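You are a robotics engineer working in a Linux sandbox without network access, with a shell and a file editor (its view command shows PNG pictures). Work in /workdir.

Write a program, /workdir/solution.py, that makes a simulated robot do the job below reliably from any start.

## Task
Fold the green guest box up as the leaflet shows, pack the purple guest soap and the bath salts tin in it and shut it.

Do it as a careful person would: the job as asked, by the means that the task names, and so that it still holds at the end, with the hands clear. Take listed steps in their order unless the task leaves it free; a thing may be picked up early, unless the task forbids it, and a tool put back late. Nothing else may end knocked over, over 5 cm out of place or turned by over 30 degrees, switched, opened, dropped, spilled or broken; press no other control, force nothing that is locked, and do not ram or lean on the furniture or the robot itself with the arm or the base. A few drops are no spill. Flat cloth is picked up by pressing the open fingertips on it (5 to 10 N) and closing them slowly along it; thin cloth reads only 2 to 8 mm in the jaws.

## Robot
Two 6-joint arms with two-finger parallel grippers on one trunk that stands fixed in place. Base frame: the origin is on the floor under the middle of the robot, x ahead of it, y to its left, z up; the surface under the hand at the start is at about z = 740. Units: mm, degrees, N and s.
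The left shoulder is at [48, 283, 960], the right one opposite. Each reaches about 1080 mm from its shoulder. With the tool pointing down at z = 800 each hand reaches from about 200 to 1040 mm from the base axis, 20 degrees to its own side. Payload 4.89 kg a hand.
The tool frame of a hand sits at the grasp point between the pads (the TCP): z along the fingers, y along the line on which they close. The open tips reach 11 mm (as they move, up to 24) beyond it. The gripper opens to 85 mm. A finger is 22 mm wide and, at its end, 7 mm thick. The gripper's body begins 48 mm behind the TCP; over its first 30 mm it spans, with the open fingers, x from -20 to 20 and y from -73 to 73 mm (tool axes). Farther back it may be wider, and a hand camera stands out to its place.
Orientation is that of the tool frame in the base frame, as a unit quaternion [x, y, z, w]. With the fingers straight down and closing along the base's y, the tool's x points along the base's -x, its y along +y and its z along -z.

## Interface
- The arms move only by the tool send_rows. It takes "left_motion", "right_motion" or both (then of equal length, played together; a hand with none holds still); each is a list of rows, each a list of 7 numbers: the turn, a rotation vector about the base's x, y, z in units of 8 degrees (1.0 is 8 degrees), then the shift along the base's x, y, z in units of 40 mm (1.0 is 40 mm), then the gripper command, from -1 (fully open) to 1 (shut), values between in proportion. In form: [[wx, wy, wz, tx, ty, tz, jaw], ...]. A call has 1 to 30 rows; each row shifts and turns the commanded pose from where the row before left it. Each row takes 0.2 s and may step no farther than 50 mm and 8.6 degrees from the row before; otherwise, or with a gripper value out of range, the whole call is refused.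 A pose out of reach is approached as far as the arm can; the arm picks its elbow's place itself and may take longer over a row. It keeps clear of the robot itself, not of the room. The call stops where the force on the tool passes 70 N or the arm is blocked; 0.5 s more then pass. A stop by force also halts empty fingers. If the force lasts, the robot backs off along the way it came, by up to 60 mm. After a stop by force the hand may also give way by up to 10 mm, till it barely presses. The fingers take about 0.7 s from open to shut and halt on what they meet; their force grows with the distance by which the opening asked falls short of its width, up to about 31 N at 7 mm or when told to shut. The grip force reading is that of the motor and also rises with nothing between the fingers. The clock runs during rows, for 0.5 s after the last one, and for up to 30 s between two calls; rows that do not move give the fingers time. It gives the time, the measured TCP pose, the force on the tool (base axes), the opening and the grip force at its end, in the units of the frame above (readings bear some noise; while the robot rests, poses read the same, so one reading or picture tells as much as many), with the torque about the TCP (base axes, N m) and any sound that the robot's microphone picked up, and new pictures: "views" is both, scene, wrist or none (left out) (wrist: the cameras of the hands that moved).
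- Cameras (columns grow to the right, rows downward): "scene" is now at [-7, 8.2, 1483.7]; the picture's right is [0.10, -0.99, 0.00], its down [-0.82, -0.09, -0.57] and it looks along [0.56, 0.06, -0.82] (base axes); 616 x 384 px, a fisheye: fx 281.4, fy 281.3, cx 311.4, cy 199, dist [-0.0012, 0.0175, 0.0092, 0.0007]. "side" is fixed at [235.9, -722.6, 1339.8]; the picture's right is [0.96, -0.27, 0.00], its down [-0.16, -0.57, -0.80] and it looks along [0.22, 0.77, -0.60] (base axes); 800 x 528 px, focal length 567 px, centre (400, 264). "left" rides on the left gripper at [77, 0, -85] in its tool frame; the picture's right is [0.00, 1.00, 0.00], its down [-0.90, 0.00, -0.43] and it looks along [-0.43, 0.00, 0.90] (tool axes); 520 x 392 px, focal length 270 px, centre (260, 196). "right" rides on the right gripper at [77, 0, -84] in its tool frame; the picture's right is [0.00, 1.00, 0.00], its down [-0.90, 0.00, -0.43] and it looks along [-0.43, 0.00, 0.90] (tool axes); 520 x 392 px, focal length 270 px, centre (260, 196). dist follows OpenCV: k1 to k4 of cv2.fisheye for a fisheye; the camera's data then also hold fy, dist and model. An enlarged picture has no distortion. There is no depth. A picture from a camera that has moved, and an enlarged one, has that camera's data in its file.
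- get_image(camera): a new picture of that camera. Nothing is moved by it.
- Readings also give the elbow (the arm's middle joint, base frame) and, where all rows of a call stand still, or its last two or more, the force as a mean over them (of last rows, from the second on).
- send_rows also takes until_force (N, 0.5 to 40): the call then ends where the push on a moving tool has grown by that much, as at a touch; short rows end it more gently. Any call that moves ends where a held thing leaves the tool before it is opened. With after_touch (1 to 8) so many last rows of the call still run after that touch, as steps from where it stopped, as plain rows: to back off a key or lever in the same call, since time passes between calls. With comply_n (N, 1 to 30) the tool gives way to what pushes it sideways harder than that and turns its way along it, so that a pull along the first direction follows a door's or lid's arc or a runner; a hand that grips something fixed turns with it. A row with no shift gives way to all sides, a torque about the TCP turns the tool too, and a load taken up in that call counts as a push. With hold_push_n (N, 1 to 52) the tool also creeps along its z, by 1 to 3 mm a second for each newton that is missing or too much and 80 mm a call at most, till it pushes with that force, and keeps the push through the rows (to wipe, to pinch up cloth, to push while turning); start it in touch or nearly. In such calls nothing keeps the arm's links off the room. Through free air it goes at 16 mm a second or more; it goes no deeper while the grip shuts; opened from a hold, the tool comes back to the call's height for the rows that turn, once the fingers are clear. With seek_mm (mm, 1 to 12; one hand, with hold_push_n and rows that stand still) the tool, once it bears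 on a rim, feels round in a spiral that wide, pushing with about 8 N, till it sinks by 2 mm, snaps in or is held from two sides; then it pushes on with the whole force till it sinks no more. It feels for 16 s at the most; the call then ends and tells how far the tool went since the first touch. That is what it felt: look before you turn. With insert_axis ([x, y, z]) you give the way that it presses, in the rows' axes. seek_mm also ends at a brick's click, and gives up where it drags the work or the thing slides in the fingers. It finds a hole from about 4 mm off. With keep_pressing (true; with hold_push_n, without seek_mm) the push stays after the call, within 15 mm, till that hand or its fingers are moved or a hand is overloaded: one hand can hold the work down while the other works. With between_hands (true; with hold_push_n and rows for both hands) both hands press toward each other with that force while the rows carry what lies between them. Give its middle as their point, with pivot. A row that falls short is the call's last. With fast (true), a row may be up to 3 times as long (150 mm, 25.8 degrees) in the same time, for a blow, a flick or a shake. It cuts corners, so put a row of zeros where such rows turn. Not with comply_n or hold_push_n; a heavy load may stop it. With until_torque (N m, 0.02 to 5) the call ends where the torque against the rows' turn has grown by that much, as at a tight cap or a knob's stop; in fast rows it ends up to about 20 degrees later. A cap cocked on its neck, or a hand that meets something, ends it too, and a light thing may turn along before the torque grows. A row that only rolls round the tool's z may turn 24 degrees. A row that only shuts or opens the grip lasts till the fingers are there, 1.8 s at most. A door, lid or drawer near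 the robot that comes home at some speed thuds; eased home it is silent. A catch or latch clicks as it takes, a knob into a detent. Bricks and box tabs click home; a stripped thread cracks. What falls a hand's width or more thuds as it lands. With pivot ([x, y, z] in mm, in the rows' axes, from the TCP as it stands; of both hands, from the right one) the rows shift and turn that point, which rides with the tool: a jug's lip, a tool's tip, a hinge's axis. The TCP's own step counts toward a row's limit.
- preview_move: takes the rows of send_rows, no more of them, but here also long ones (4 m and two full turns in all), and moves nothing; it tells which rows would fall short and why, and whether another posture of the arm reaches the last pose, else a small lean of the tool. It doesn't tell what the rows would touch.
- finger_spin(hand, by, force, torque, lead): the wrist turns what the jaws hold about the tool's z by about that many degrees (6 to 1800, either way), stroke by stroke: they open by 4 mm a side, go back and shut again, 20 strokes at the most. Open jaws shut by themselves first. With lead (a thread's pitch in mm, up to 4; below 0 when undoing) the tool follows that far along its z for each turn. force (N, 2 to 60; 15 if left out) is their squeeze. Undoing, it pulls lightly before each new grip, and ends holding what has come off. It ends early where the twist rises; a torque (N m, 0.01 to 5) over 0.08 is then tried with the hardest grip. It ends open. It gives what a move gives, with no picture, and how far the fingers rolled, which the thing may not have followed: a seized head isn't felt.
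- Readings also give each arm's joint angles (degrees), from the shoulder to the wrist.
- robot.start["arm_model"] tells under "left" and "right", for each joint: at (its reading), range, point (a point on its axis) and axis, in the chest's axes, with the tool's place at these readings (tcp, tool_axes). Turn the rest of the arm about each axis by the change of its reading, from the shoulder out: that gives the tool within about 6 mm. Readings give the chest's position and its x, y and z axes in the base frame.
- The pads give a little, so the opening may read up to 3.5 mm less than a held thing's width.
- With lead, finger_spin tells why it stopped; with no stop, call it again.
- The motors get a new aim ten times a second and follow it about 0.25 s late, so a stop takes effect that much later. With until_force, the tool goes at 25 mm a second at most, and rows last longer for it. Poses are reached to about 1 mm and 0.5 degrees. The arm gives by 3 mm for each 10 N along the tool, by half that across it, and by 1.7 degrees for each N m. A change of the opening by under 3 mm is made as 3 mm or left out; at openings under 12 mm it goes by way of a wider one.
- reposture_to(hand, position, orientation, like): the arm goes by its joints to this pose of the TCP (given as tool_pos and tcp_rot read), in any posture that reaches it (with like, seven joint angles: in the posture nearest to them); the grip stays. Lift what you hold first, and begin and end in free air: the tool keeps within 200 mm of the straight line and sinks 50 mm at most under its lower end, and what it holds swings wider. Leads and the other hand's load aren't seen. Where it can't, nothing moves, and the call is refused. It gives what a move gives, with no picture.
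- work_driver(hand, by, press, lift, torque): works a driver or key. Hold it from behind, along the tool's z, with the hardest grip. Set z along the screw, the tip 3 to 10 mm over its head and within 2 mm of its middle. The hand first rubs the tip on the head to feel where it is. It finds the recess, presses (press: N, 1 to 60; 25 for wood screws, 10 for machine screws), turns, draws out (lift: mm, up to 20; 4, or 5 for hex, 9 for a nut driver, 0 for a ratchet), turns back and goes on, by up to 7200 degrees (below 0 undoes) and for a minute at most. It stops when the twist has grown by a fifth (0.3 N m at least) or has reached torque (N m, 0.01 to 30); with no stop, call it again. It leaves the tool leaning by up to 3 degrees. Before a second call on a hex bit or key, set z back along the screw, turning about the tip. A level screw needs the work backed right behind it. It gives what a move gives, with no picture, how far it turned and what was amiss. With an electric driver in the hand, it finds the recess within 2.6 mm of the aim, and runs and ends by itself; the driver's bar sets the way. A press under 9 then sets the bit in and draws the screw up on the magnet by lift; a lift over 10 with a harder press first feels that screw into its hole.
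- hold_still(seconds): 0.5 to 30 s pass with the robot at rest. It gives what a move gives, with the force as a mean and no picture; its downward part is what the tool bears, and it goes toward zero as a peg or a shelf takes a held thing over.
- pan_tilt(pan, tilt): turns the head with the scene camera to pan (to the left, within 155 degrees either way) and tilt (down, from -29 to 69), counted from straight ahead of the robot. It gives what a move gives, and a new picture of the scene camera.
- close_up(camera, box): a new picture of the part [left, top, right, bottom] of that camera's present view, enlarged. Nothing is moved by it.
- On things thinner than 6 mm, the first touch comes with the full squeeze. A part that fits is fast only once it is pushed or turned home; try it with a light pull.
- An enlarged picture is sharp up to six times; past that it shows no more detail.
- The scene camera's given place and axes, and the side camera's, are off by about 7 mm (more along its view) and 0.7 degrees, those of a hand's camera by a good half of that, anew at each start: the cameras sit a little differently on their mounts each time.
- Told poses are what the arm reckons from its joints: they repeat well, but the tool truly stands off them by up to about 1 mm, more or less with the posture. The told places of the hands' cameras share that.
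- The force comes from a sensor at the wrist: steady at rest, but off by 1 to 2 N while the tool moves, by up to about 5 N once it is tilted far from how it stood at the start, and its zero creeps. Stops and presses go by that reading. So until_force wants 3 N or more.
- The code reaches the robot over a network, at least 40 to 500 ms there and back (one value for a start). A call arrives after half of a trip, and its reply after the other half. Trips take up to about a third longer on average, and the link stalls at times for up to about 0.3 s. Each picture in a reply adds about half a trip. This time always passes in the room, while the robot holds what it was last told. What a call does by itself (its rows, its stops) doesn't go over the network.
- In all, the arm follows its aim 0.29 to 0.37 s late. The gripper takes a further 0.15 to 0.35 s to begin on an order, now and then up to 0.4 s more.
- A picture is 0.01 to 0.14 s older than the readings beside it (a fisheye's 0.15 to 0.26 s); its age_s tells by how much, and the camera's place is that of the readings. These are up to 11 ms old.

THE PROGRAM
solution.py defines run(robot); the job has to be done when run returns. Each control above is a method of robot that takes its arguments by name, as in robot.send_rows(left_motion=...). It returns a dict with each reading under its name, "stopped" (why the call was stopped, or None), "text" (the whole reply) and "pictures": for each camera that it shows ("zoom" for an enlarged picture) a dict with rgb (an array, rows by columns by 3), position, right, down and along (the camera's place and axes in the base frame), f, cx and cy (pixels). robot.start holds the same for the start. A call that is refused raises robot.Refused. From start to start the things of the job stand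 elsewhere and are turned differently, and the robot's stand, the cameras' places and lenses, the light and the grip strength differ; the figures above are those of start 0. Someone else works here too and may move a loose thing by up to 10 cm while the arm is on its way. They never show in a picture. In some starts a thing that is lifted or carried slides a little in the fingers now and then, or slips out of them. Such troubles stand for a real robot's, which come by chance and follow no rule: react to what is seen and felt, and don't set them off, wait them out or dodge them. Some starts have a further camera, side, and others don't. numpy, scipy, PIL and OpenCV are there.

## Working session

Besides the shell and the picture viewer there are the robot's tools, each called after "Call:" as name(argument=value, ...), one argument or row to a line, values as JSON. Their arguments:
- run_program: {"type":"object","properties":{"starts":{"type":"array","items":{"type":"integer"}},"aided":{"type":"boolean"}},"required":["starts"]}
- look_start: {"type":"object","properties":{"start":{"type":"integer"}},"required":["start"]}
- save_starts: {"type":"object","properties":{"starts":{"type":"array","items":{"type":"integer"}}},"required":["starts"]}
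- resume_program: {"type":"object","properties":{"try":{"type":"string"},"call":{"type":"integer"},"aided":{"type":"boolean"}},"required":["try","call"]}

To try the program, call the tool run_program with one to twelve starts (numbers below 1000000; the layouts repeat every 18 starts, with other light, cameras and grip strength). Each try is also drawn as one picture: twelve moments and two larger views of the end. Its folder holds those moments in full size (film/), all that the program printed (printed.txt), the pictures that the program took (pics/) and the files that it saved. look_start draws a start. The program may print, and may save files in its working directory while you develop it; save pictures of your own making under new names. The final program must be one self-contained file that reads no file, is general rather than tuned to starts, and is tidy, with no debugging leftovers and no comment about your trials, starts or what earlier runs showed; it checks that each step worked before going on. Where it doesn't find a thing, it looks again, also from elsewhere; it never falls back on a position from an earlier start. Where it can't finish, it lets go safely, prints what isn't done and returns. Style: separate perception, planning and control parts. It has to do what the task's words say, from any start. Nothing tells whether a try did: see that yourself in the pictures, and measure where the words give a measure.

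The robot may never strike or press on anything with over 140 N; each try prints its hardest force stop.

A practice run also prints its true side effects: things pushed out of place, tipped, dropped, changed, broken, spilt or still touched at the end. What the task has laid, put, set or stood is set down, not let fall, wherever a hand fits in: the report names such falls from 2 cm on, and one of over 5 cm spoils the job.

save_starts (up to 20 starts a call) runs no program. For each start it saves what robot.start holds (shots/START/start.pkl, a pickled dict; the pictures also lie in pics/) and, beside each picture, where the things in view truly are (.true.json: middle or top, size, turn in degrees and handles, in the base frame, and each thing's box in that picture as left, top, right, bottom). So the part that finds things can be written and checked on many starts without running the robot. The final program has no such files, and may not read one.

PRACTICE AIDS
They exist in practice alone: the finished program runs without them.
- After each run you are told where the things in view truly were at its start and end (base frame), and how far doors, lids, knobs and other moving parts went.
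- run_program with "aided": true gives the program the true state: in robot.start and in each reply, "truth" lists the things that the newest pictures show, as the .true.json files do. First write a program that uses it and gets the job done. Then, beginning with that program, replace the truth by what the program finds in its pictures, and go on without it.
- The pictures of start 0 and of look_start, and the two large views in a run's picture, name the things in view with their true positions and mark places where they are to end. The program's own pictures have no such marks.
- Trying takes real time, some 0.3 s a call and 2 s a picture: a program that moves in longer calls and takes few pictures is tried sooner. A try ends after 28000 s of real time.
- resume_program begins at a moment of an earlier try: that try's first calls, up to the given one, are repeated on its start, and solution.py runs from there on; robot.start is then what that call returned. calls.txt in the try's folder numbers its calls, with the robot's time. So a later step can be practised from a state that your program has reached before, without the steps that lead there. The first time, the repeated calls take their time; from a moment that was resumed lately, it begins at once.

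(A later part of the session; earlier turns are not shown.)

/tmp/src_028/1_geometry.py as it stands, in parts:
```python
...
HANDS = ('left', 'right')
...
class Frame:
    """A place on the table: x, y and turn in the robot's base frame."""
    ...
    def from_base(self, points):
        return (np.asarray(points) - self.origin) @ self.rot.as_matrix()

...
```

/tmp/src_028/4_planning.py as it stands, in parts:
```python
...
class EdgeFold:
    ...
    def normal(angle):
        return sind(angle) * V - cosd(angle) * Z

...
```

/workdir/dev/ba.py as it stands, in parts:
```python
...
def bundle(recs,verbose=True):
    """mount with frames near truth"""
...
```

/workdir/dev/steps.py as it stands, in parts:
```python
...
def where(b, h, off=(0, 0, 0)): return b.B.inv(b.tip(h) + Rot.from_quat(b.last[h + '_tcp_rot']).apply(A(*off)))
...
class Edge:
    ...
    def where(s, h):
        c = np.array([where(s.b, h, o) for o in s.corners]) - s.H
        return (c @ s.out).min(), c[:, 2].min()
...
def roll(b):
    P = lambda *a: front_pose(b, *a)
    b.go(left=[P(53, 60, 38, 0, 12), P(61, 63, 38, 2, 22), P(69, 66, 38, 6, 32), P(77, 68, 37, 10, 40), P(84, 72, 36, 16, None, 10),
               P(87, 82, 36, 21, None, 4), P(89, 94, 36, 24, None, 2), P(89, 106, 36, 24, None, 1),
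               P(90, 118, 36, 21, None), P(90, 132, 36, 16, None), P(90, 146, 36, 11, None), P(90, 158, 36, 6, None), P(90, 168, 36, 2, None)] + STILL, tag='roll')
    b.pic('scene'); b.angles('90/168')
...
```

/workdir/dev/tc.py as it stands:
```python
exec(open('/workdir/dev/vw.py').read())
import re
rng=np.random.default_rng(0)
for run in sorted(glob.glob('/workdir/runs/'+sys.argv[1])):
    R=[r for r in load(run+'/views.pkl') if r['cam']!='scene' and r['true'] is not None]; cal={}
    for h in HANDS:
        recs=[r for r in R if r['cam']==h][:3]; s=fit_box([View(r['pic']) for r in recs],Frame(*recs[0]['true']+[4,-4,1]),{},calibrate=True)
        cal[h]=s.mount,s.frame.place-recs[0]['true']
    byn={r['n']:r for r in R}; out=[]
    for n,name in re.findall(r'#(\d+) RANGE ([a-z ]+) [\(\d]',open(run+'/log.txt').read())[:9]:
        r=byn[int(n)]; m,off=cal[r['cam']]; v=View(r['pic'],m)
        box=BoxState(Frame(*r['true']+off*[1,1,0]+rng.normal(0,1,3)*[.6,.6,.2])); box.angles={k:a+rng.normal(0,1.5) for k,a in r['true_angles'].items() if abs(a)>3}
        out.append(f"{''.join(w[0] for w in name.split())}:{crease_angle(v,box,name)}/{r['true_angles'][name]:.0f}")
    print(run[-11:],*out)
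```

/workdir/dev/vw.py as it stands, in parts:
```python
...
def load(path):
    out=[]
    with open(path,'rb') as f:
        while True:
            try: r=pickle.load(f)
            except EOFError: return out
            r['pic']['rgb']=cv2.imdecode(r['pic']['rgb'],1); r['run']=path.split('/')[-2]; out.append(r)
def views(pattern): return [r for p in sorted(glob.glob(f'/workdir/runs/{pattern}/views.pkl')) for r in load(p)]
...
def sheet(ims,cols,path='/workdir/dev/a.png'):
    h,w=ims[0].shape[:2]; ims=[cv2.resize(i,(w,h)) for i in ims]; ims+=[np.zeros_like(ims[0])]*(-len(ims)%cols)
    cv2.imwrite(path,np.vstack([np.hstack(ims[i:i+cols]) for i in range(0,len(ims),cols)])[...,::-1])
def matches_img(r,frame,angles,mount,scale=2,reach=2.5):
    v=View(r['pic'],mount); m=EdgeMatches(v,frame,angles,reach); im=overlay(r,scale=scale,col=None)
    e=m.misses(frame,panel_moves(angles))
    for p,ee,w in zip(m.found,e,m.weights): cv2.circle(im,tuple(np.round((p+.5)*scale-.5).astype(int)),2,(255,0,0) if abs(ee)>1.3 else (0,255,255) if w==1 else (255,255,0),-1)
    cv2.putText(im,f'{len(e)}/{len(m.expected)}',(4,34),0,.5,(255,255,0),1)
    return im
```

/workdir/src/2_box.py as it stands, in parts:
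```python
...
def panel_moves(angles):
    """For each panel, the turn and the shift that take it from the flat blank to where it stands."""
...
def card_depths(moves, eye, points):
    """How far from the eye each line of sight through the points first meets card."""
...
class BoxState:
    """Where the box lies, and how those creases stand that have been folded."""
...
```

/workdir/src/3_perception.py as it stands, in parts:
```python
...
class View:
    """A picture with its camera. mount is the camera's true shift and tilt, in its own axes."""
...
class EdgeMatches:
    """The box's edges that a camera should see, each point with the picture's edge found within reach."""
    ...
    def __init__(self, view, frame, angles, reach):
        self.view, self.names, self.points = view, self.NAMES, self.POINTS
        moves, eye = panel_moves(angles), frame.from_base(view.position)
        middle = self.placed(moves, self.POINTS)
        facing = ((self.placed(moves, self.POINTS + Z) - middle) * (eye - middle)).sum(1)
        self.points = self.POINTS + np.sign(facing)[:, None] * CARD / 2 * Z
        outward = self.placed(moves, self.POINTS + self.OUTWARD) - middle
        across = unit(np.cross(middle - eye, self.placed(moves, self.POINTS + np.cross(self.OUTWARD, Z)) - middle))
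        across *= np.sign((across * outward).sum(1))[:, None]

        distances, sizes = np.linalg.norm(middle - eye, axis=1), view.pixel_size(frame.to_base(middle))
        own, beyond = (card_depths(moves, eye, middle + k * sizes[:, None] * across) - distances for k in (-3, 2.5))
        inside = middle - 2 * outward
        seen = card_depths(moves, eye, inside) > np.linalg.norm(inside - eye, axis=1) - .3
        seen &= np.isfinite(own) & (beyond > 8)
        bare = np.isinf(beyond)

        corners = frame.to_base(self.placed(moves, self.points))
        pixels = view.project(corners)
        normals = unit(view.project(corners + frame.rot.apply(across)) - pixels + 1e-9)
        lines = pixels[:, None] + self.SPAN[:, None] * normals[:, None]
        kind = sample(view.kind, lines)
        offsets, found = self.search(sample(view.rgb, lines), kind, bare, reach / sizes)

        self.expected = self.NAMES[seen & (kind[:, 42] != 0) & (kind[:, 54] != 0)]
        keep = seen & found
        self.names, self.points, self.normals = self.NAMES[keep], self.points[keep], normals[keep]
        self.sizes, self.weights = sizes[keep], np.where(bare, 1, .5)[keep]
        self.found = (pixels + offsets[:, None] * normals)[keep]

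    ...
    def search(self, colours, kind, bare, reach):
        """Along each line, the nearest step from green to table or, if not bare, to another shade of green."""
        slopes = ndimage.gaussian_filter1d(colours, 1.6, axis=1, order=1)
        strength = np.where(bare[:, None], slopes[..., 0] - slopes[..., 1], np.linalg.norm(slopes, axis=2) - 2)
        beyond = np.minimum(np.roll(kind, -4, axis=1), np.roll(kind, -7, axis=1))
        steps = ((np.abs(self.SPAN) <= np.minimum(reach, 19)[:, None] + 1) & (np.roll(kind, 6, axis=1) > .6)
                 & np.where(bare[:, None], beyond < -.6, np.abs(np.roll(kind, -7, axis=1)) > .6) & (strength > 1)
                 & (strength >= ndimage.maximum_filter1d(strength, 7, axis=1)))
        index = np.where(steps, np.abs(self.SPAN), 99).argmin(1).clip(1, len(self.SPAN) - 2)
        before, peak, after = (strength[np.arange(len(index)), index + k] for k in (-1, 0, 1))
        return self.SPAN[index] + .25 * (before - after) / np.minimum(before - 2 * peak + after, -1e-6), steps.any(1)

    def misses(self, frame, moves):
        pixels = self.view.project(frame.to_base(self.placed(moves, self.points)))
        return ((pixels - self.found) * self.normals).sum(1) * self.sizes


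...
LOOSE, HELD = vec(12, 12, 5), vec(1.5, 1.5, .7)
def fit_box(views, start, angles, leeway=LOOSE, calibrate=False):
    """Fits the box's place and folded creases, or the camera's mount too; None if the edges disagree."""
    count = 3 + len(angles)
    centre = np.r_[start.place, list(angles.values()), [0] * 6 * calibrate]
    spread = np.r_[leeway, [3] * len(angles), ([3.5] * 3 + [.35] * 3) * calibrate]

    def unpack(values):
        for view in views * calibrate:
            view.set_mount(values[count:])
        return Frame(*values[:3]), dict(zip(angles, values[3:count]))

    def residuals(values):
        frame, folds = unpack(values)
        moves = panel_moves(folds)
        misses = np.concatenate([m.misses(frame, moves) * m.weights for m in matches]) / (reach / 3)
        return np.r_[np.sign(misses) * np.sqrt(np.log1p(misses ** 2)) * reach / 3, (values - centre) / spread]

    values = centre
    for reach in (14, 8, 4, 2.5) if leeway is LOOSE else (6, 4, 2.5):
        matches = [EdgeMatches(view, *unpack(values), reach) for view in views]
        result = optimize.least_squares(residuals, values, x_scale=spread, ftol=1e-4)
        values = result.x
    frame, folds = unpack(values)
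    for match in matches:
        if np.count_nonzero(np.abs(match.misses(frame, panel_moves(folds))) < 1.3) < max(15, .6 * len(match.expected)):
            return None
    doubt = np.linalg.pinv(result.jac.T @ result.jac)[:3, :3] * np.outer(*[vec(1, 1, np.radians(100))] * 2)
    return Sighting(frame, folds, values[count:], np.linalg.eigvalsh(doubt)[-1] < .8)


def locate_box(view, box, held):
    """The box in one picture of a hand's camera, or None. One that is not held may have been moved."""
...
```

View /workdir/dev/a.png

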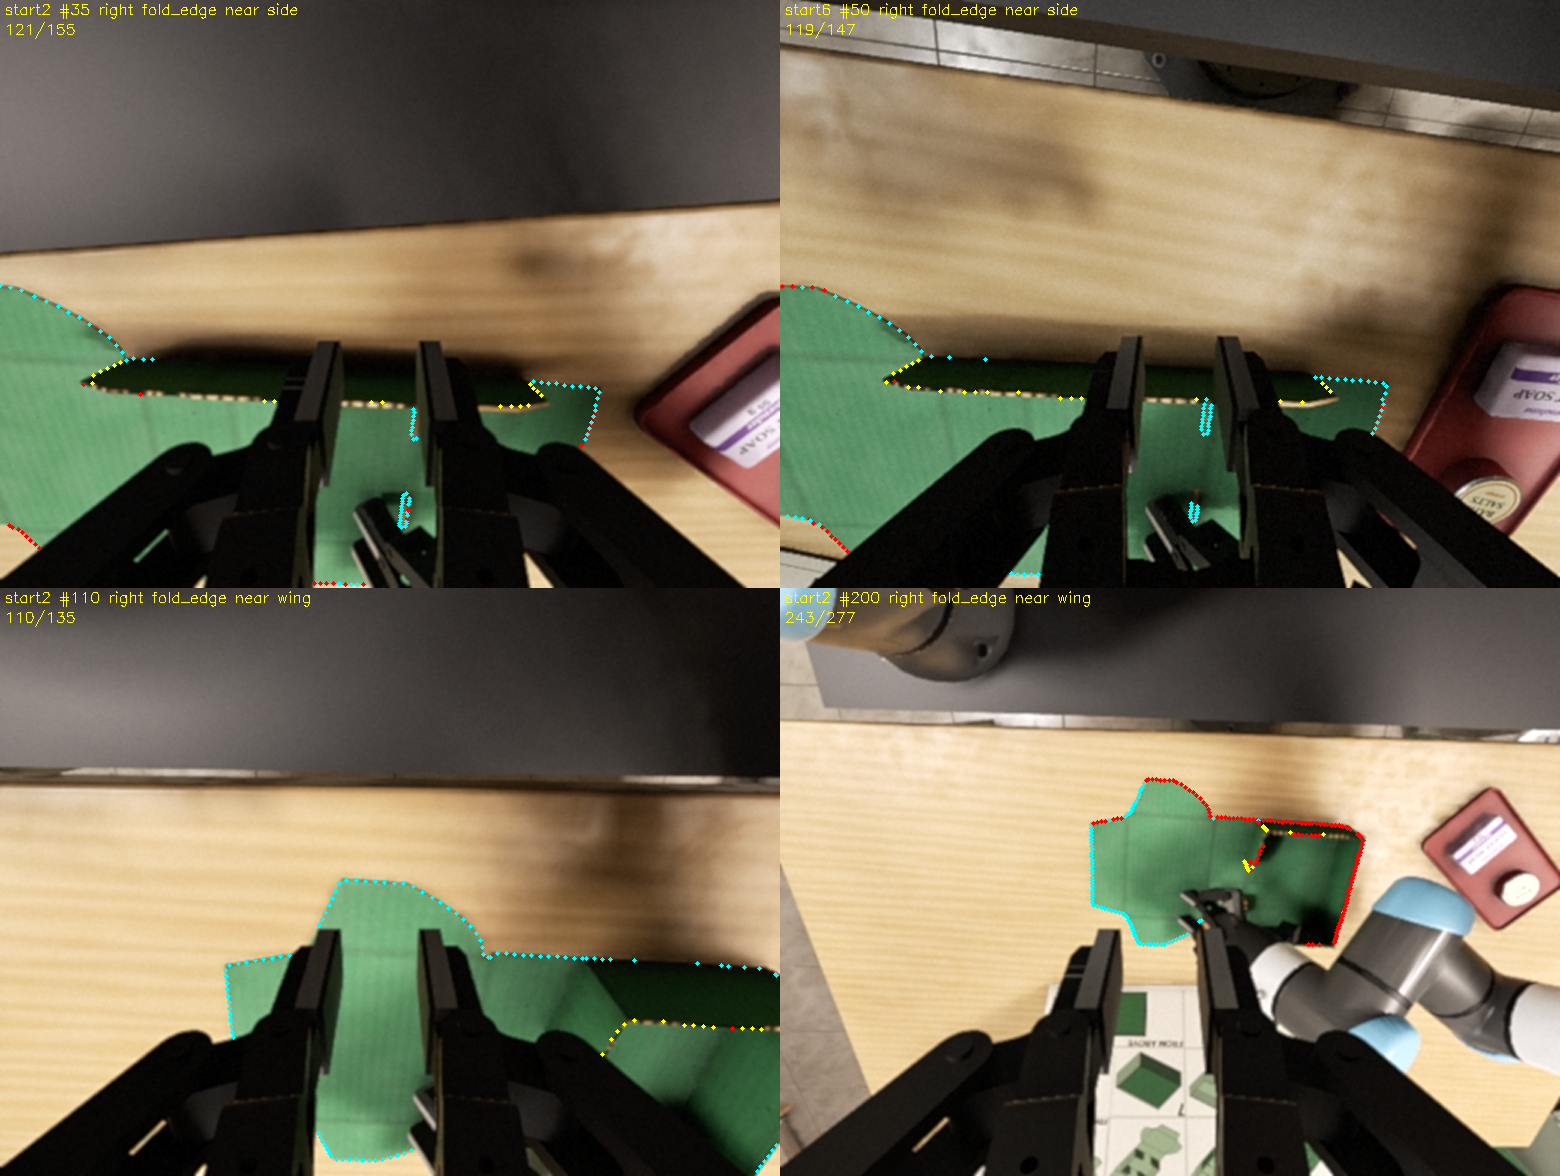

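```bash
cd /workdir; python3 - <<'EOF'
p='/workdir/src/3_perception.py'; s=open(p).read()
a=s.index("        beyond = np.minimum(np.roll(kind"); b=s.index("        index = np.where(steps")
s=s[:a]+"""        deep, inside, outside, far = (np.roll(kind, shift, axis=1) for shift in (10, 6, -4, -7))
        steps = np.where(bare[:, None], (inside > .6) & (outside < -.6) & (far < -.6),
                         (np.maximum(inside, deep) > .6) & (np.abs(far) > .6))
        steps &= (strength > 1) & (strength >= ndimage.maximum_filter1d(strength, 5, axis=1))
        steps &= np.abs(self.SPAN) <= np.minimum(reach, 18)[:, None] + 1
"""+s[b:]
open(p,'w').write(s)
EOF
python3 dev/tc.py '028_*' & python3 dev/tl.py '028_start[24]' | cut -c1-100 | awk 'NR%2'; wait
```

```text
/028_start2 left [-0.49, -0.63, -4.33, -0.12, 0.01, -0.03] [0.8 1.2 0.1]
#18 l edge near side         [-0.2 -0.2  0.1] da0 0.1s| [-0.2 -0.2  0.1] da0 0.2s|
#25 l edge near side         [-0.7 -0.9  0.2] da0 0.1s| [-0.7 -0.9  0.2] da0 0.2s|
#35 r edge near side         FAIL 0.6s| FAIL 0.5s|
#47 r edge far side          [-0.5  0.1 -0. ] da3 0.2s| [-0.6  0.1 -0. ] da3 0.2s|
#51 r ear near back ear      [-0.4 -0.2  0.1] da1 0.2s| [-0.3 -0.2  0.1] da1 0.2s|
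#55 r ear far back ear       [-0.8 -0.   0.1] da1 0.2s| [-0.8 -0.   0.1] da1 0.3s|
#63 l ear near front ear     FAIL 0.7s| FAIL 0.5s|
#67 l ear far front ear      [-0.  -0.5  0.1] da4 0.2s| [-0.  -0.6  0.1] da4 0.3s|
#71 l edge inner wall        [-0.2  0.3  0.1] da3 0.2s| [-0.2  0.2  0.1] da3 0.3s|
#82 r front_wall             [-0.6 -0.3  0.2] da3 0.2s| [-0.6 -0.3  0.2] da3 0.3s|
#99 l edge near wing         [ 0.1 -0.9  0. ] da6 0.3s| [ 0.5 -0.3 -0. ] da4 0.4s|
#106 l edge near wing         [-0.7 -0.9  0.1] da3 0.2s| [-0.7 -0.9  0.2] da3 0.3s|
#115 r edge near wing         [ 1.1 -0.2 -0.2] da7 0.5s| [ 1.1 -0.2 -0.2] da7 0.5s|
#125 r edge near wing         [ 1.7 -0.1 -0.2] da8 0.4s| [ 1.8 -0.1 -0.3] da9 0.4s|
#135 r edge near wing         [ 1.5 -0.1 -0.2] da4 0.4s| [ 1.5 -0.1 -0.2] da5 0.5s|
#152 l edge near wing         [-0.7 -1.  -0.1] da3 0.2s| [-0.6 -1.  -0.1] da3 0.3s|
#166 r edge near wing         [ 1.4 -0.  -0.3] da2 0.2s| [ 1.4  0.  -0.3] da9 0.5s|
#181 r edge near wing         [ 2.1  0.1 -0.3] da8 0.3s| [ 2.   0.1 -0.3] da8 0.4s|
#195 r edge near wing         [ 2.8  0.1 -0.3] da4 0.3s| [ 2.8  0.2 -0.4] da8 0.5s|
#205 r edge near wing         [ 2.8  0.5 -0.5] da6 0.3s| [ 2.9  0.6 -0.5] da7 0.5s|
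/028_start4 right [-7.03, -2.21, -6.41, -0.17, -0.17, -0.09] [ 0.8 -1.1 -0.2]
#23 l edge near side         [ 0.  -0.1 -0.1] da0 0.2s| [ 0.  -0.1 -0.2] da0 0.2s|
#30 l edge near side         [-0.2  0.  -0.1] da0 0.1s| [-0.2  0.  -0.1] da0 0.2s|
#36 r edge near side         [-0.7  0.1 -0.2] da0 0.1s| [-0.7  0.1 -0.2] da0 0.2s|
#47 r edge far side          [-0.4  0.5 -0.1] da2 0.1s| [-0.4  0.5 -0.1] da2 0.2s|
#56 r ear near back ear      [-0.4 -0.6  0.1] da1 0.2s| [-0.6 -0.6  0.1] da1 0.2s|
#64 l ear near back ear      [ 0.2 -0.1  0. ] da1 0.1s| [ 0.3 -0.1  0. ] da1 0.2s|
#76 l ear near back ear      [ 0.3 -0.1 -0. ] da1 0.1s| [ 0.3 -0.1 -0. ] da1 0.2s|
/028_start0 ns:72/73 fs:75/73 nbe:84/83 fbe:84/86 nfe:84/83 ffe:84/84 iw:27/26
028_start13 ns:72/73 fs:75/73 nbe:0/-0 nbe:0/-0 nbe:None/-0
/028_start2 ns:None/73 fs:75/73 nbe:84/84 fbe:81/83 nfe:84/83 ffe:84/84 iw:27/26 fw:90/90
/028_start4 ns:75/73 fs:72/73 nbe:None/-0 nbe:None/0 nbe:None/0
/028_start6 ns:75/73 fs:72/73 nbe:84/84 fbe:87/88 nfe:81/83 ffe:84/83 iw:27/25 fw:90/90
/028_start9 ns:72/73 fs:75/73 nbe:84/85 fbe:84/84 nfe:87/84 ffe:84/83 iw:27/26
```

```bash
cd /workdir; python3 - <<'EOF'
exec(open('/workdir/dev/vw.py').read())
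R=views('028_start2'); ims=[]
for n in (35,63):
    r=[r for r in R if r['n']==n][0]
    recs=[q for q in R if q['cam']==r['cam']][:3]; s=fit_box([View(q['pic']) for q in recs],Frame(*recs[0]['true']+[4,-4,1]),{},calibrate=True)
    F=Frame(*r['true']+(s.frame.place-recs[0]['true'])*[1,1,0]); A={k:a for k,a in r['true_angles'].items() if abs(a)>3}
    v=View(r['pic'],s.mount); m=EdgeMatches(v,F,A,2.5); e=m.misses(F,panel_moves(A))
    print(n,len(m.expected),len(e),(np.abs(e)<1.3).sum(),{k:(int((m.expected==k).sum()),int((m.names==k).sum()),int((np.abs(e[m.names==k])<1.3).sum())) for k in set(m.expected)})
    f=fit_box([v],F,A,HELD); print(f and (f.frame.place-F.place,f.angles))
    ims.append(matches_img(r,F,A,s.mount,1.5))
sheet(ims,2)
EOF
```

```text
35 157 111 78 {np.str_('front wall'): (8, 6, 0), np.str_('near wing'): (14, 14, 14), np.str_('inner wall'): (20, 19, 12), np.str_('base'): (38, 30, 27), np.str_('far front ear'): (2, 0, 0), np.str_('flap'): (2, 1, 0), np.str_('lid'): (4, 2, 0), np.str_('far wing'): (6, 5, 0), np.str_('near side'): (14, 6, 3), np.str_('near front ear'): (13, 8, 8), np.str_('near back ear'): (18, 14, 8), np.str_('far side'): (12, 0, 0), np.str_('near tab'): (6, 6, 6)}
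None
63 173 105 96 {np.str_('far back ear'): (6, 4, 4), np.str_('front wall'): (9, 1, 0), np.str_('near wing'): (12, 11, 11), np.str_('inner wall'): (36, 33, 29), np.str_('base'): (52, 11, 11), np.str_('far front ear'): (2, 1, 1), np.str_('near side'): (10, 3, 3), np.str_('near front ear'): (22, 18, 16), np.str_('near back ear'): (3, 3, 1), np.str_('far side'): (9, 8, 8), np.str_('far tab'): (6, 6, 6), np.str_('near tab'): (6, 6, 6)}
None
```

View /workdir/dev/a.png

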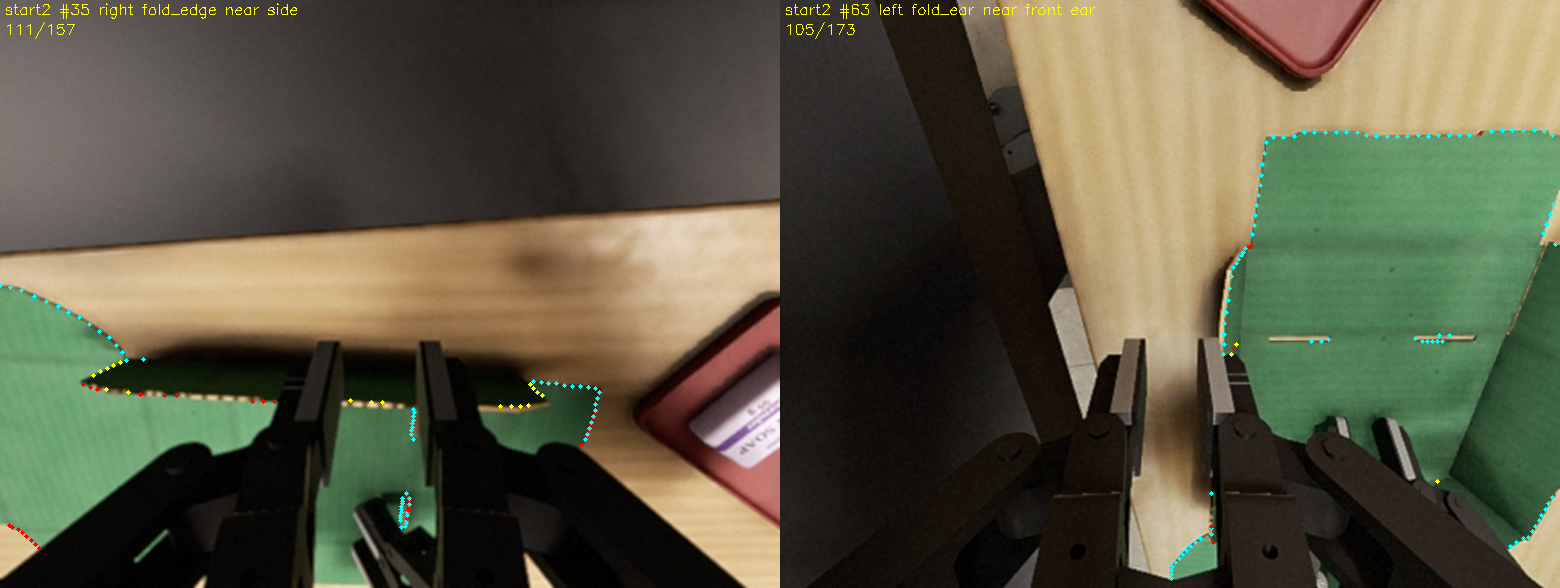

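```bash
cd /workdir; python3 - <<'EOF'
p='/workdir/src/3_perception.py'; s=open(p).read()
a=s.index("        deep, inside, outside, far ="); b=s.index("        steps &= (strength > 1)")
s=s[:a]+"""        deep, inside, close, outside, far = (np.roll(kind, shift, axis=1) for shift in (10, 6, -4, -7, -10))
        steps = np.where(bare[:, None], (inside > .6) & (np.minimum(close, outside) < -.6),
                         (np.maximum(inside, deep) > .6) & (np.maximum(np.abs(outside), far) > .6))
"""+s[b:]
s=s.replace("""        own, beyond = (card_depths(moves, eye, middle + k * sizes[:, None] * across) - distances for k in (-3, 2.5))
""","""        own, beyond, far = (card_depths(moves, eye, middle + k * sizes[:, None] * across) - distances
                            for k in (-3, 2.5, 6))
""")
s=s.replace("""        keep = seen & found
""","""        self.against = np.count_nonzero(seen & bare & np.isinf(far) & ((kind[:, 42] < -.6) | (kind[:, 55] > .6)))
        keep = seen & found
""")
s=s.replace("""        if np.count_nonzero(np.abs(match.misses(frame, panel_moves(folds))) < 1.3) < max(15, .6 * len(match.expected)):
""","""        close = np.abs(match.misses(frame, panel_moves(folds))) < np.maximum(1.3, 1.5 * match.sizes)
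        if close.sum() < max(20, .4 * len(match.expected), 5 * match.against):
""")
open(p,'w').write(s)
EOF
cat > dev/tl2.py <<'EOF'
"""summary: normal and displaced priors"""
exec(open('/workdir/dev/vw.py').read())
rng=np.random.default_rng(1); from collections import Counter
C=Counter(); E=[]
for run in sorted(glob.glob('/workdir/runs/'+sys.argv[1])):
    R=[r for r in load(run+'/views.pkl') if r['cam']!='scene' and r['true'] is not None]; cal={}
    for h in HANDS:
        recs=[r for r in R if r['cam']==h][:3]; s=fit_box([View(r['pic']) for r in recs],Frame(*recs[0]['true']+[4,-4,1]),{},calibrate=True)
        cal[h]=s.mount,s.frame.place-recs[0]['true']
    done=set()
    for r in R[6:]:
        key=(r['step'],r['cam'],str(sorted(r['angles'])),round(r['pic']['along'][2],1))
        if key in done: continue
        done.add(key)
        m,off=cal[r['cam']]; v=View(r['pic'],m); T=Frame(*r['true']+off*[1,1,0])
        box=BoxState(T); box.angles={k:a+rng.normal(0,2) for k,a in r['true_angles'].items() if abs(a)>3}
        for mode,held,sd in (('held',True,[1,1,.4]),('loose',False,[4,4,2]),('moved',False,[45,45,8])):
            d=rng.normal(0,1,3)*sd; box.frame=Frame(*T.place+np.clip(d,[-80,-80,-20],[80,80,20])); s=locate_box(v,box,held)
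            e=s and np.r_[T.from_base(s.frame.origin)[:2],s.frame.place[2]-T.place[2]]
            k='fail' if not s else 'bad' if np.abs(e*[1,1,2]).max()>1.9 else 'ok'; C[mode,k]+=1
            if k!='ok': print(run[-7:],r['n'],r['cam'],r['step'],mode,k,e,d if mode=='moved' else '')
            elif held: E.append(e)
print(sorted(C.items()),np.std(E,axis=0).round(2).tolist())
EOF
python3 dev/tc.py '028_*' > /tmp/tc.txt & python3 dev/tl2.py '028_*'; wait; cat /tmp/tc.txt
```

```text
_start0 34 right fold_edge far side moved fail None [ 29.8 -23.1 -13.2]
_start0 43 right fold_ear near back ear held fail None 
_start0 43 right fold_ear near back ear loose fail None 
_start0 43 right fold_ear near back ear moved fail None [ -0.9 -56.2  -2.5]
_start0 57 left fold_ear near front ear moved fail None [ 68.6 -68.6 -19.7]
_start0 65 left fold_edge inner wall moved fail None [28.7 59.3  3.9]
_start0 71 left fold_edge inner wall loose fail None 
_start0 71 left fold_edge inner wall moved fail None [  1.9 -72.8   8.9]
start13 40 right fold_edge far side moved fail None [ -1.8 -80.1   5. ]
start13 72 right fold_ear near back ear loose fail None 
start13 72 right fold_ear near back ear moved fail None [-28.9 -40.9  -3.1]
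_start2 40 right fold_edge far side moved fail None [30.7 34.7 -0.9]
_start2 49 right fold_ear near back ear held fail None 
_start2 49 right fold_ear near back ear loose fail None 
_start2 49 right fold_ear near back ear moved fail None [-53.8 -14.7  -9.4]
_start2 71 left fold_edge inner wall moved fail None [ 27.3  12.1 -10. ]
_start2 77 left fold_edge inner wall loose fail None 
_start2 77 left fold_edge inner wall moved fail None [ 54.8 -50.8  -4.5]
_start4 47 right fold_edge far side moved fail None [ 64.5 -37.   -3.8]
_start4 54 right fold_edge far side moved fail None [-32.9 -61.7 -13.6]
_start4 58 right fold_ear near back ear loose fail None 
_start6 79 right fold_edge far side moved fail None [-53.1 -80.3  10.3]
_start6 85 right fold_edge far side moved fail None [-47.4  24.1  13.8]
_start6 157 left fold_edge inner wall moved fail None [ 43.  -10.9  -6.7]
_start6 164 left fold_edge inner wall loose fail None 
_start6 164 left fold_edge inner wall moved fail None [37.7 -1.2  6.3]
_start9 42 right fold_edge far side loose fail None 
_start9 42 right fold_edge far side moved fail None [19.5 -7.4 -7.8]
_start9 79 left fold_edge inner wall moved fail None [-15.4  27.1   3.1]
_start9 91 right roll_front_wall  moved fail None [ -40.7 -110.    -8. ]
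[(('held', 'fail'), 2), (('held', 'ok'), 106), (('loose', 'fail'), 8), (('loose', 'ok'), 100), (('moved', 'fail'), 20), (('moved', 'ok'), 88)] [0.46, 0.51, 0.11]
/028_start0 ns:72/73 fs:75/73 nbe:81/83 fbe:84/86 nfe:84/83 ffe:84/84 iw:27/26
028_start13 ns:72/73 fs:75/73 nbe:0/-0 nbe:0/-0 nbe:None/-0
/028_start2 ns:72/73 fs:75/73 nbe:84/84 fbe:81/83 nfe:84/83 ffe:84/84 iw:27/26 fw:90/90
/028_start4 ns:72/73 fs:72/73 nbe:0/-0 nbe:None/0 nbe:None/0
/028_start6 ns:75/73 fs:72/73 nbe:84/84 fbe:87/88 nfe:81/83 ffe:81/83 iw:27/25 fw:90/90
/028_start9 ns:72/73 fs:75/73 nbe:84/85 fbe:84/84 nfe:84/84 ffe:84/83 iw:27/26
```

```bash
cd /workdir
grep -h -B2 -A1 "draw_sides.*w[45]" runs/028_start{0,2,6,9}/log.txt | cut -c1-150 | grep -v "^--" | awk 'NR%4!=2'; sed -n 93,125p runs/028_start2/log.txt | cut -c1-170; grep -n "def draw_sides" -A14 dev/steps.py | cut -c1-220
```

```text
#76 LOC err(-1.1 -1.3 -0.3) truemoved(0.8 -2.0 0.0) FBE=86 FFE=84 FS=70 FW=12 IW=26 NBE=83 NFE=83 NS=71 0.1s
  #78 draw_sides t162 R(1.3 -62.4 40.1) e(1.3 -0.4 0.5) F(0 0 4) w50.8
#78 !! Trouble the fingers missed the back ears 
#91 LOC err(-1.1 -1.0 -0.3) truemoved(1.1 -3.5 -0.2) FBE=84 FFE=83 FS=74 FW=14 IW=25 NBE=81 NFE=83 NS=74 0.0s
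  #93 draw_sides t202 R(2.2 -62.2 45.3) e(2.2 -0.2 5.8) F(-0 0 15) w50.0
  #94 roll_front_wall t207 L(-0.3 58.7 21.4) e(-0.2 1.8 -1.9) F(1 0 0) w12.0
#113 LOC err(-1.3 -1.3 -0.1) truemoved(0 0.0 0) FBE=81 FFE=84 FS=74 FW=8 IW=67 NBE=82 NFE=73 NS=74 0.0s
  #115 draw_sides t262 R(2.3 -62.0 45.3) e(2.3 0.1 5.9) F(-0 -0 13) w50.0
  #116 roll_front_wall t267 L(0.1 58.4 21.4) e(0.2 1.5 -1.9) F(0 0 0) w12.0
#82 LOC err(-0.2 -0.4 0.1) truemoved(0.4 -1.4 -0.3) FBE=83 FFE=84 FS=71 FW=12 IW=26 NBE=84 NFE=83 NS=70 0.1s
  #84 draw_sides t162 R(1.8 -61.5 44.2) e(1.9 0.4 4.6) F(1 -0 15) w50.7
  #86 roll_front_wall t170 L(0.2 56.1 24.3) e(0.2 -0.7 1.0) F(1 -3 2) w12.5
#169 LOC err(-1.0 -0.7 -0.2) truemoved(0.4 -1.6 -0.3) FBE=88 FFE=82 FS=70 FW=12 IW=26 NBE=84 NFE=83 NS=70 0.2s
  #171 draw_sides t321 R(0.7 -62.3 42.2) e(0.6 -0.2 2.6) F(2 -0 8) w50.8
  #173 roll_front_wall t327 L(0.1 57.2 23.4) e(0.1 0.3 0.1) F(-0 -1 -0) w12.4
#91 LOC err(-1.5 1.8 0) truemoved(0.4 -1.2 -0.3) FBE=83 FFE=83 FS=71 FW=12 IW=26 NBE=85 NFE=84 NS=70 0.0s
  #93 draw_sides t182 R(1.2 -61.3 44.4) e(1.0 0.8 4.9) F(0 -1 14) w50.0
  #94 roll_front_wall t186 L(-1.6 58.6 22.1) e(-1.6 1.8 -1.2) F(0 -0 0) w12.0
#115 LOC err(-1.3 2.0 -0.2) truemoved(0.1 -0.1 0.2) FBE=82 FFE=83 FS=74 FW=7 IW=68 NBE=84 NFE=84 NS=74 0.1s
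  #117 draw_sides t242 R(1.4 -61.1 44.3) e(1.2 0.9 4.9) F(-0 -1 15) w49.6
  #118 roll_front_wall t247 L(-1.3 58.7 21.0) e(-1.2 1.8 -2.3) F(-0 1 0) w12.0
#139 LOC err(-1.5 1.8 0.0) truemoved(0 0 -0.1) FBE=80 FFE=83 FS=74 FW=7 IW=68 NBE=84 NFE=84 NS=74 0.1s
  #141 draw_sides t306 R(1.5 -61.3 44.2) e(1.4 0.7 4.9) F(-1 -2 15) w48.8
  #142 roll_front_wall t311 L(-1.3 58.9 21.3) e(-1.4 1.9 -2.0) F(-0 1 -1) w12.0
#77 == roll_front_wall  t0
  #78 roll_front_wall t144 L(-0.3 184.9 20.1) e(-0.2 -1.1 0.1) F(0 0 -0) w0.0
  #79 roll_front_wall t148 L(-0.4 179.7 5.5) e(-0.3 -0.2 0.0) F(0 0 0) w0.0
  #80 lift_off t150 R(0.7 -3.1 99.4) e(0.6 -0.7 -0.6) F(-1 0 1) w28.1
  #81 roll_front_wall t152 R(0.6 -62.5 109.8) e(0.6 -0.5 -0.9) F(0 1 0) w85.0
#82 LOC err(-0.2 -0.4 0.1) truemoved(0.4 -1.4 -0.3) FBE=83 FFE=84 FS=71 FW=12 IW=26 NBE=84 NFE=83 NS=70 0.1s
  #83 draw_sides t154 R(0.8 -62.5 68.2) e(0.8 -0.5 -0.5) F(-0 1 1) w85.0
  #84 draw_sides t162 R(1.8 -61.5 44.2) e(1.9 0.4 4.6) F(1 -0 15) w50.7
  #86 roll_front_wall t170 L(0.2 56.1 24.3) e(0.2 -0.7 1.0) F(1 -3 2) w12.5
  #89 seat_tabs t176 L(-26.3 57.9 19.4) e(0.4 -0.9 -0.2) F(2 1 -2) w7.3
  #90 seat_tabs t178 L(-26.4 59.4 19.7) e(0.3 -0.8 0.1) F(3 -1 -2) w6.8
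  #91 seat_tabs t179 L(-26.5 59.3 18.4) e(0.4 -0.9 3.8) F(-2 0 12) w7.3
  #92 seat_tabs t180 L(-25.9 59.4 16.8) e(0.8 -0.9 6.4) F(-1 1 20) w7.3
  #93 seat_tabs t182 L(-25.4 59.4 14.3) e(1.1 -0.9 8.1) F(-3 2 26) w7.5 heard: click, click
  #94 seat_tabs t184 L(-26.3 58.0 99.9) e(-0.1 -0.7 -0.6) F(0 -0 -2) w29.9
  #95 lift_off t186 R(0.1 -62.1 99.9) e(0.1 0.0 -0.1) F(-0 0 0) w53.3
  #96 park t189 R(143.9 -476.6 249.6) e(-0.2 0.1 -0.4) F(-0 0 -0) w0.0
#97 LOC err(0.4 2.1 0.2) truemoved(-6.9 3.1 0.7) FBE=81 FFE=90 FS=91 FW=90 IW=92 NBE=80 NFE=90 NS=91 WT=87 0.1s
#97 RANGE front wall (np.int64(90), np.int64(108)) true 89.5
#97 == fold_edge near wing t0
  #98 make_room t193 L(-0.3 -1.3 100.8) e(-0.4 -1.3 0.7) F(0 0 0) w76.4
#99 LOC err(2.4 1.3 -0.3) truemoved(-0.4 -2.1 -0.2) FBE=81 FFE=90 FS=91 FW=90 IW=92 NBE=80 NFE=90 NS=91 WT=87 0.1s
#99 DRAG left (31.1 35.3 9.8)
  #100 press t195 L(-0.5 -1.0 14.0) e(-0.5 -1.0 0.4) F(1 0 0) w76.4
  #101 press t197 L(0.0 -1.3 1.8) e(0.0 -1.3 4.6) F(-2 2 10) w78.0
  #102 drag t199 L(25.9 36.5 1.6) e(-0.8 -2.1 4.6) F(-2 -3 10) w77.5
  #103 lift_off t201 L(-1.2 -0.8 101.0) e(-1.2 -0.8 0.9) F(-0 0 -0) w80.3
#104 LOC err(2.2 1.4 -0.3) truemoved(-6.2 -8.5 -6.3) FBE=81 FFE=90 FS=91 FW=90 IW=92 NBE=80 NFE=90 NS=91 WT=87 0.1s
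  #105 hold_for t203 L(51.2 -146.1 100.4) e(-0.9 -0.7 0.5) F(0 1 2) w31.7
#106 LOC err(0.3 0.4 0.2) truemoved(-2.1 -1.4 0.2) FBE=81 FFE=90 FS=91 IW=92 NBE=80 NS=91 WT=87 0.1s
  #107 press t204 L(51.6 -146.6 19.7) e(-0.5 -1.1 0.8) F(0 1 1) w31.7
  #108 press t206 L(52.0 -146.6 7.2) e(-0.2 -1.0 10.1) F(-1 2 22) w32.8
  #109 fold_edge t209 R(-145.4 -189.4 99.9) e(-1.4 0.7 -0.6) F(-0 0 1) w23.9
129:def draw_sides(b, lean=8):
130-    R = hand(-V, lean, -V)
131-    def P(sig, dz):
132-        u = 81 + 46.3 * cosd(sig) - 51.5 * sind(sig); z = .75 + 46.3 * sind(sig) + 51.5 * cosd(sig)
133-        return W(b, (0, -62, z + dz), R, min(85, 2 * (u - 3.5)))
134-    move(b, 'right', [hover(b, 'right', 90), P(72, 35), P(72, 8)])
135-    b.go(right=[P(72, 2), P(72, -1.5)] + [P(s, -1.5) for s in (75, 78, 81, 84, 87, 90, 92)] + [P(92, -3), P(92, -6)] + STILL, tag='draw')
136-    b.pic('scene'); b.angles('drawn')
137-def roll(b):
138-    P = lambda *a: front_pose(b, *a)
139-    b.go(left=[P(53, 60, 38, 0, 12), P(61, 63, 38, 2, 22), P(69, 66, 38, 6, 32), P(77, 68, 37, 10, 40), P(84, 72, 36, 16, None, 10),
140-               P(87, 82, 36, 21, None, 4), P(89, 94, 36, 24, None, 2), P(89, 106, 36, 24, None, 1),
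141-               P(90, 118, 36, 21, None), P(90, 132, 36, 16, None), P(90, 146, 36, 11, None), P(90, 158, 36, 6, None), P(90, 168, 36, 2, None)] + STILL, tag='roll')
142-    b.pic('scene'); b.angles('90/168')
143-def seat(b, w=8.8):
```

```bash
cd /workdir; sed -n 203,210p runs/028_start6/calls.txt | cut -c1-400; grep -rhi "short\|limit\|reach" runs/0[0-2]*/log.txt runs/0[0-2]*/calls.txt 2>/dev/null | cut -c1-260 | sed 's/[0-9.-]\+/N/g' | sort | uniq -c | sort -rn | head -8; grep -h "row [0-9]" runs/028*/log.txt | cut -c1-260 | head -5
```

```text
203 376.2 s send_rows
204 378.8 s send_rows
205 378.9 s get_image
206 380.5 s send_rows
207 381.6 s send_rows
208 383.4 s send_rows
209 385.2 s send_rows
210 385.4 s get_image
      1 #N to ear t=N | R [N N  N] e[ N N N] Nd F[N  N  N] wN stopped in row N (right hand): the force on the tool passed its limit  stops so far: N, the hardest at N N
      1 #N to ear t=N | R [N  N   N] e[ N N N] Nd F[N N  N] wN stopped in row N (right hand): the force on the tool passed its limit  stops so far: N, the hardest at N N
      1 #N to ear t=N | R [N  N   N] e[ N N N] Nd F[N N   N] wN stopped in row N (left hand): the force on the tool passed its limit a stops so far: N, the hardest at N N
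      1 #N to ear t=N | L [N  N  N] e[ N N N] Nd F[N N N] wN stopped in row N (right hand): the force on the tool passed its limit  stops so far: N, the hardest at N N
      1 #N to ear t=N | L [N  N  N] e[ N  N N] Nd F[ N  N N] wN stopped in row N (right hand): the force on the tool passed its limit  stops so far: N, the hardest at N N
      1 #N engage t=N | R [N   N    N] e[N N N] Nd F[ N N   N ] wN stopped in row N (right hand): the force on the tool passed its limit  stops so far: N, the hardest at N N
      1 #N engage t=N | R [N   N    N] e[N  N N] Nd F[N N  N] wN stopped in row N (right hand): the force on the tool passed its limit  stops so far: N, the hardest at N N
      1 #N engage t=N | R [N   N    N] e[N   N N] Nd F[N N N] wN stopped in row N (right hand): the force on the tool passed its limit  stops so far: N, the hardest at N N
```

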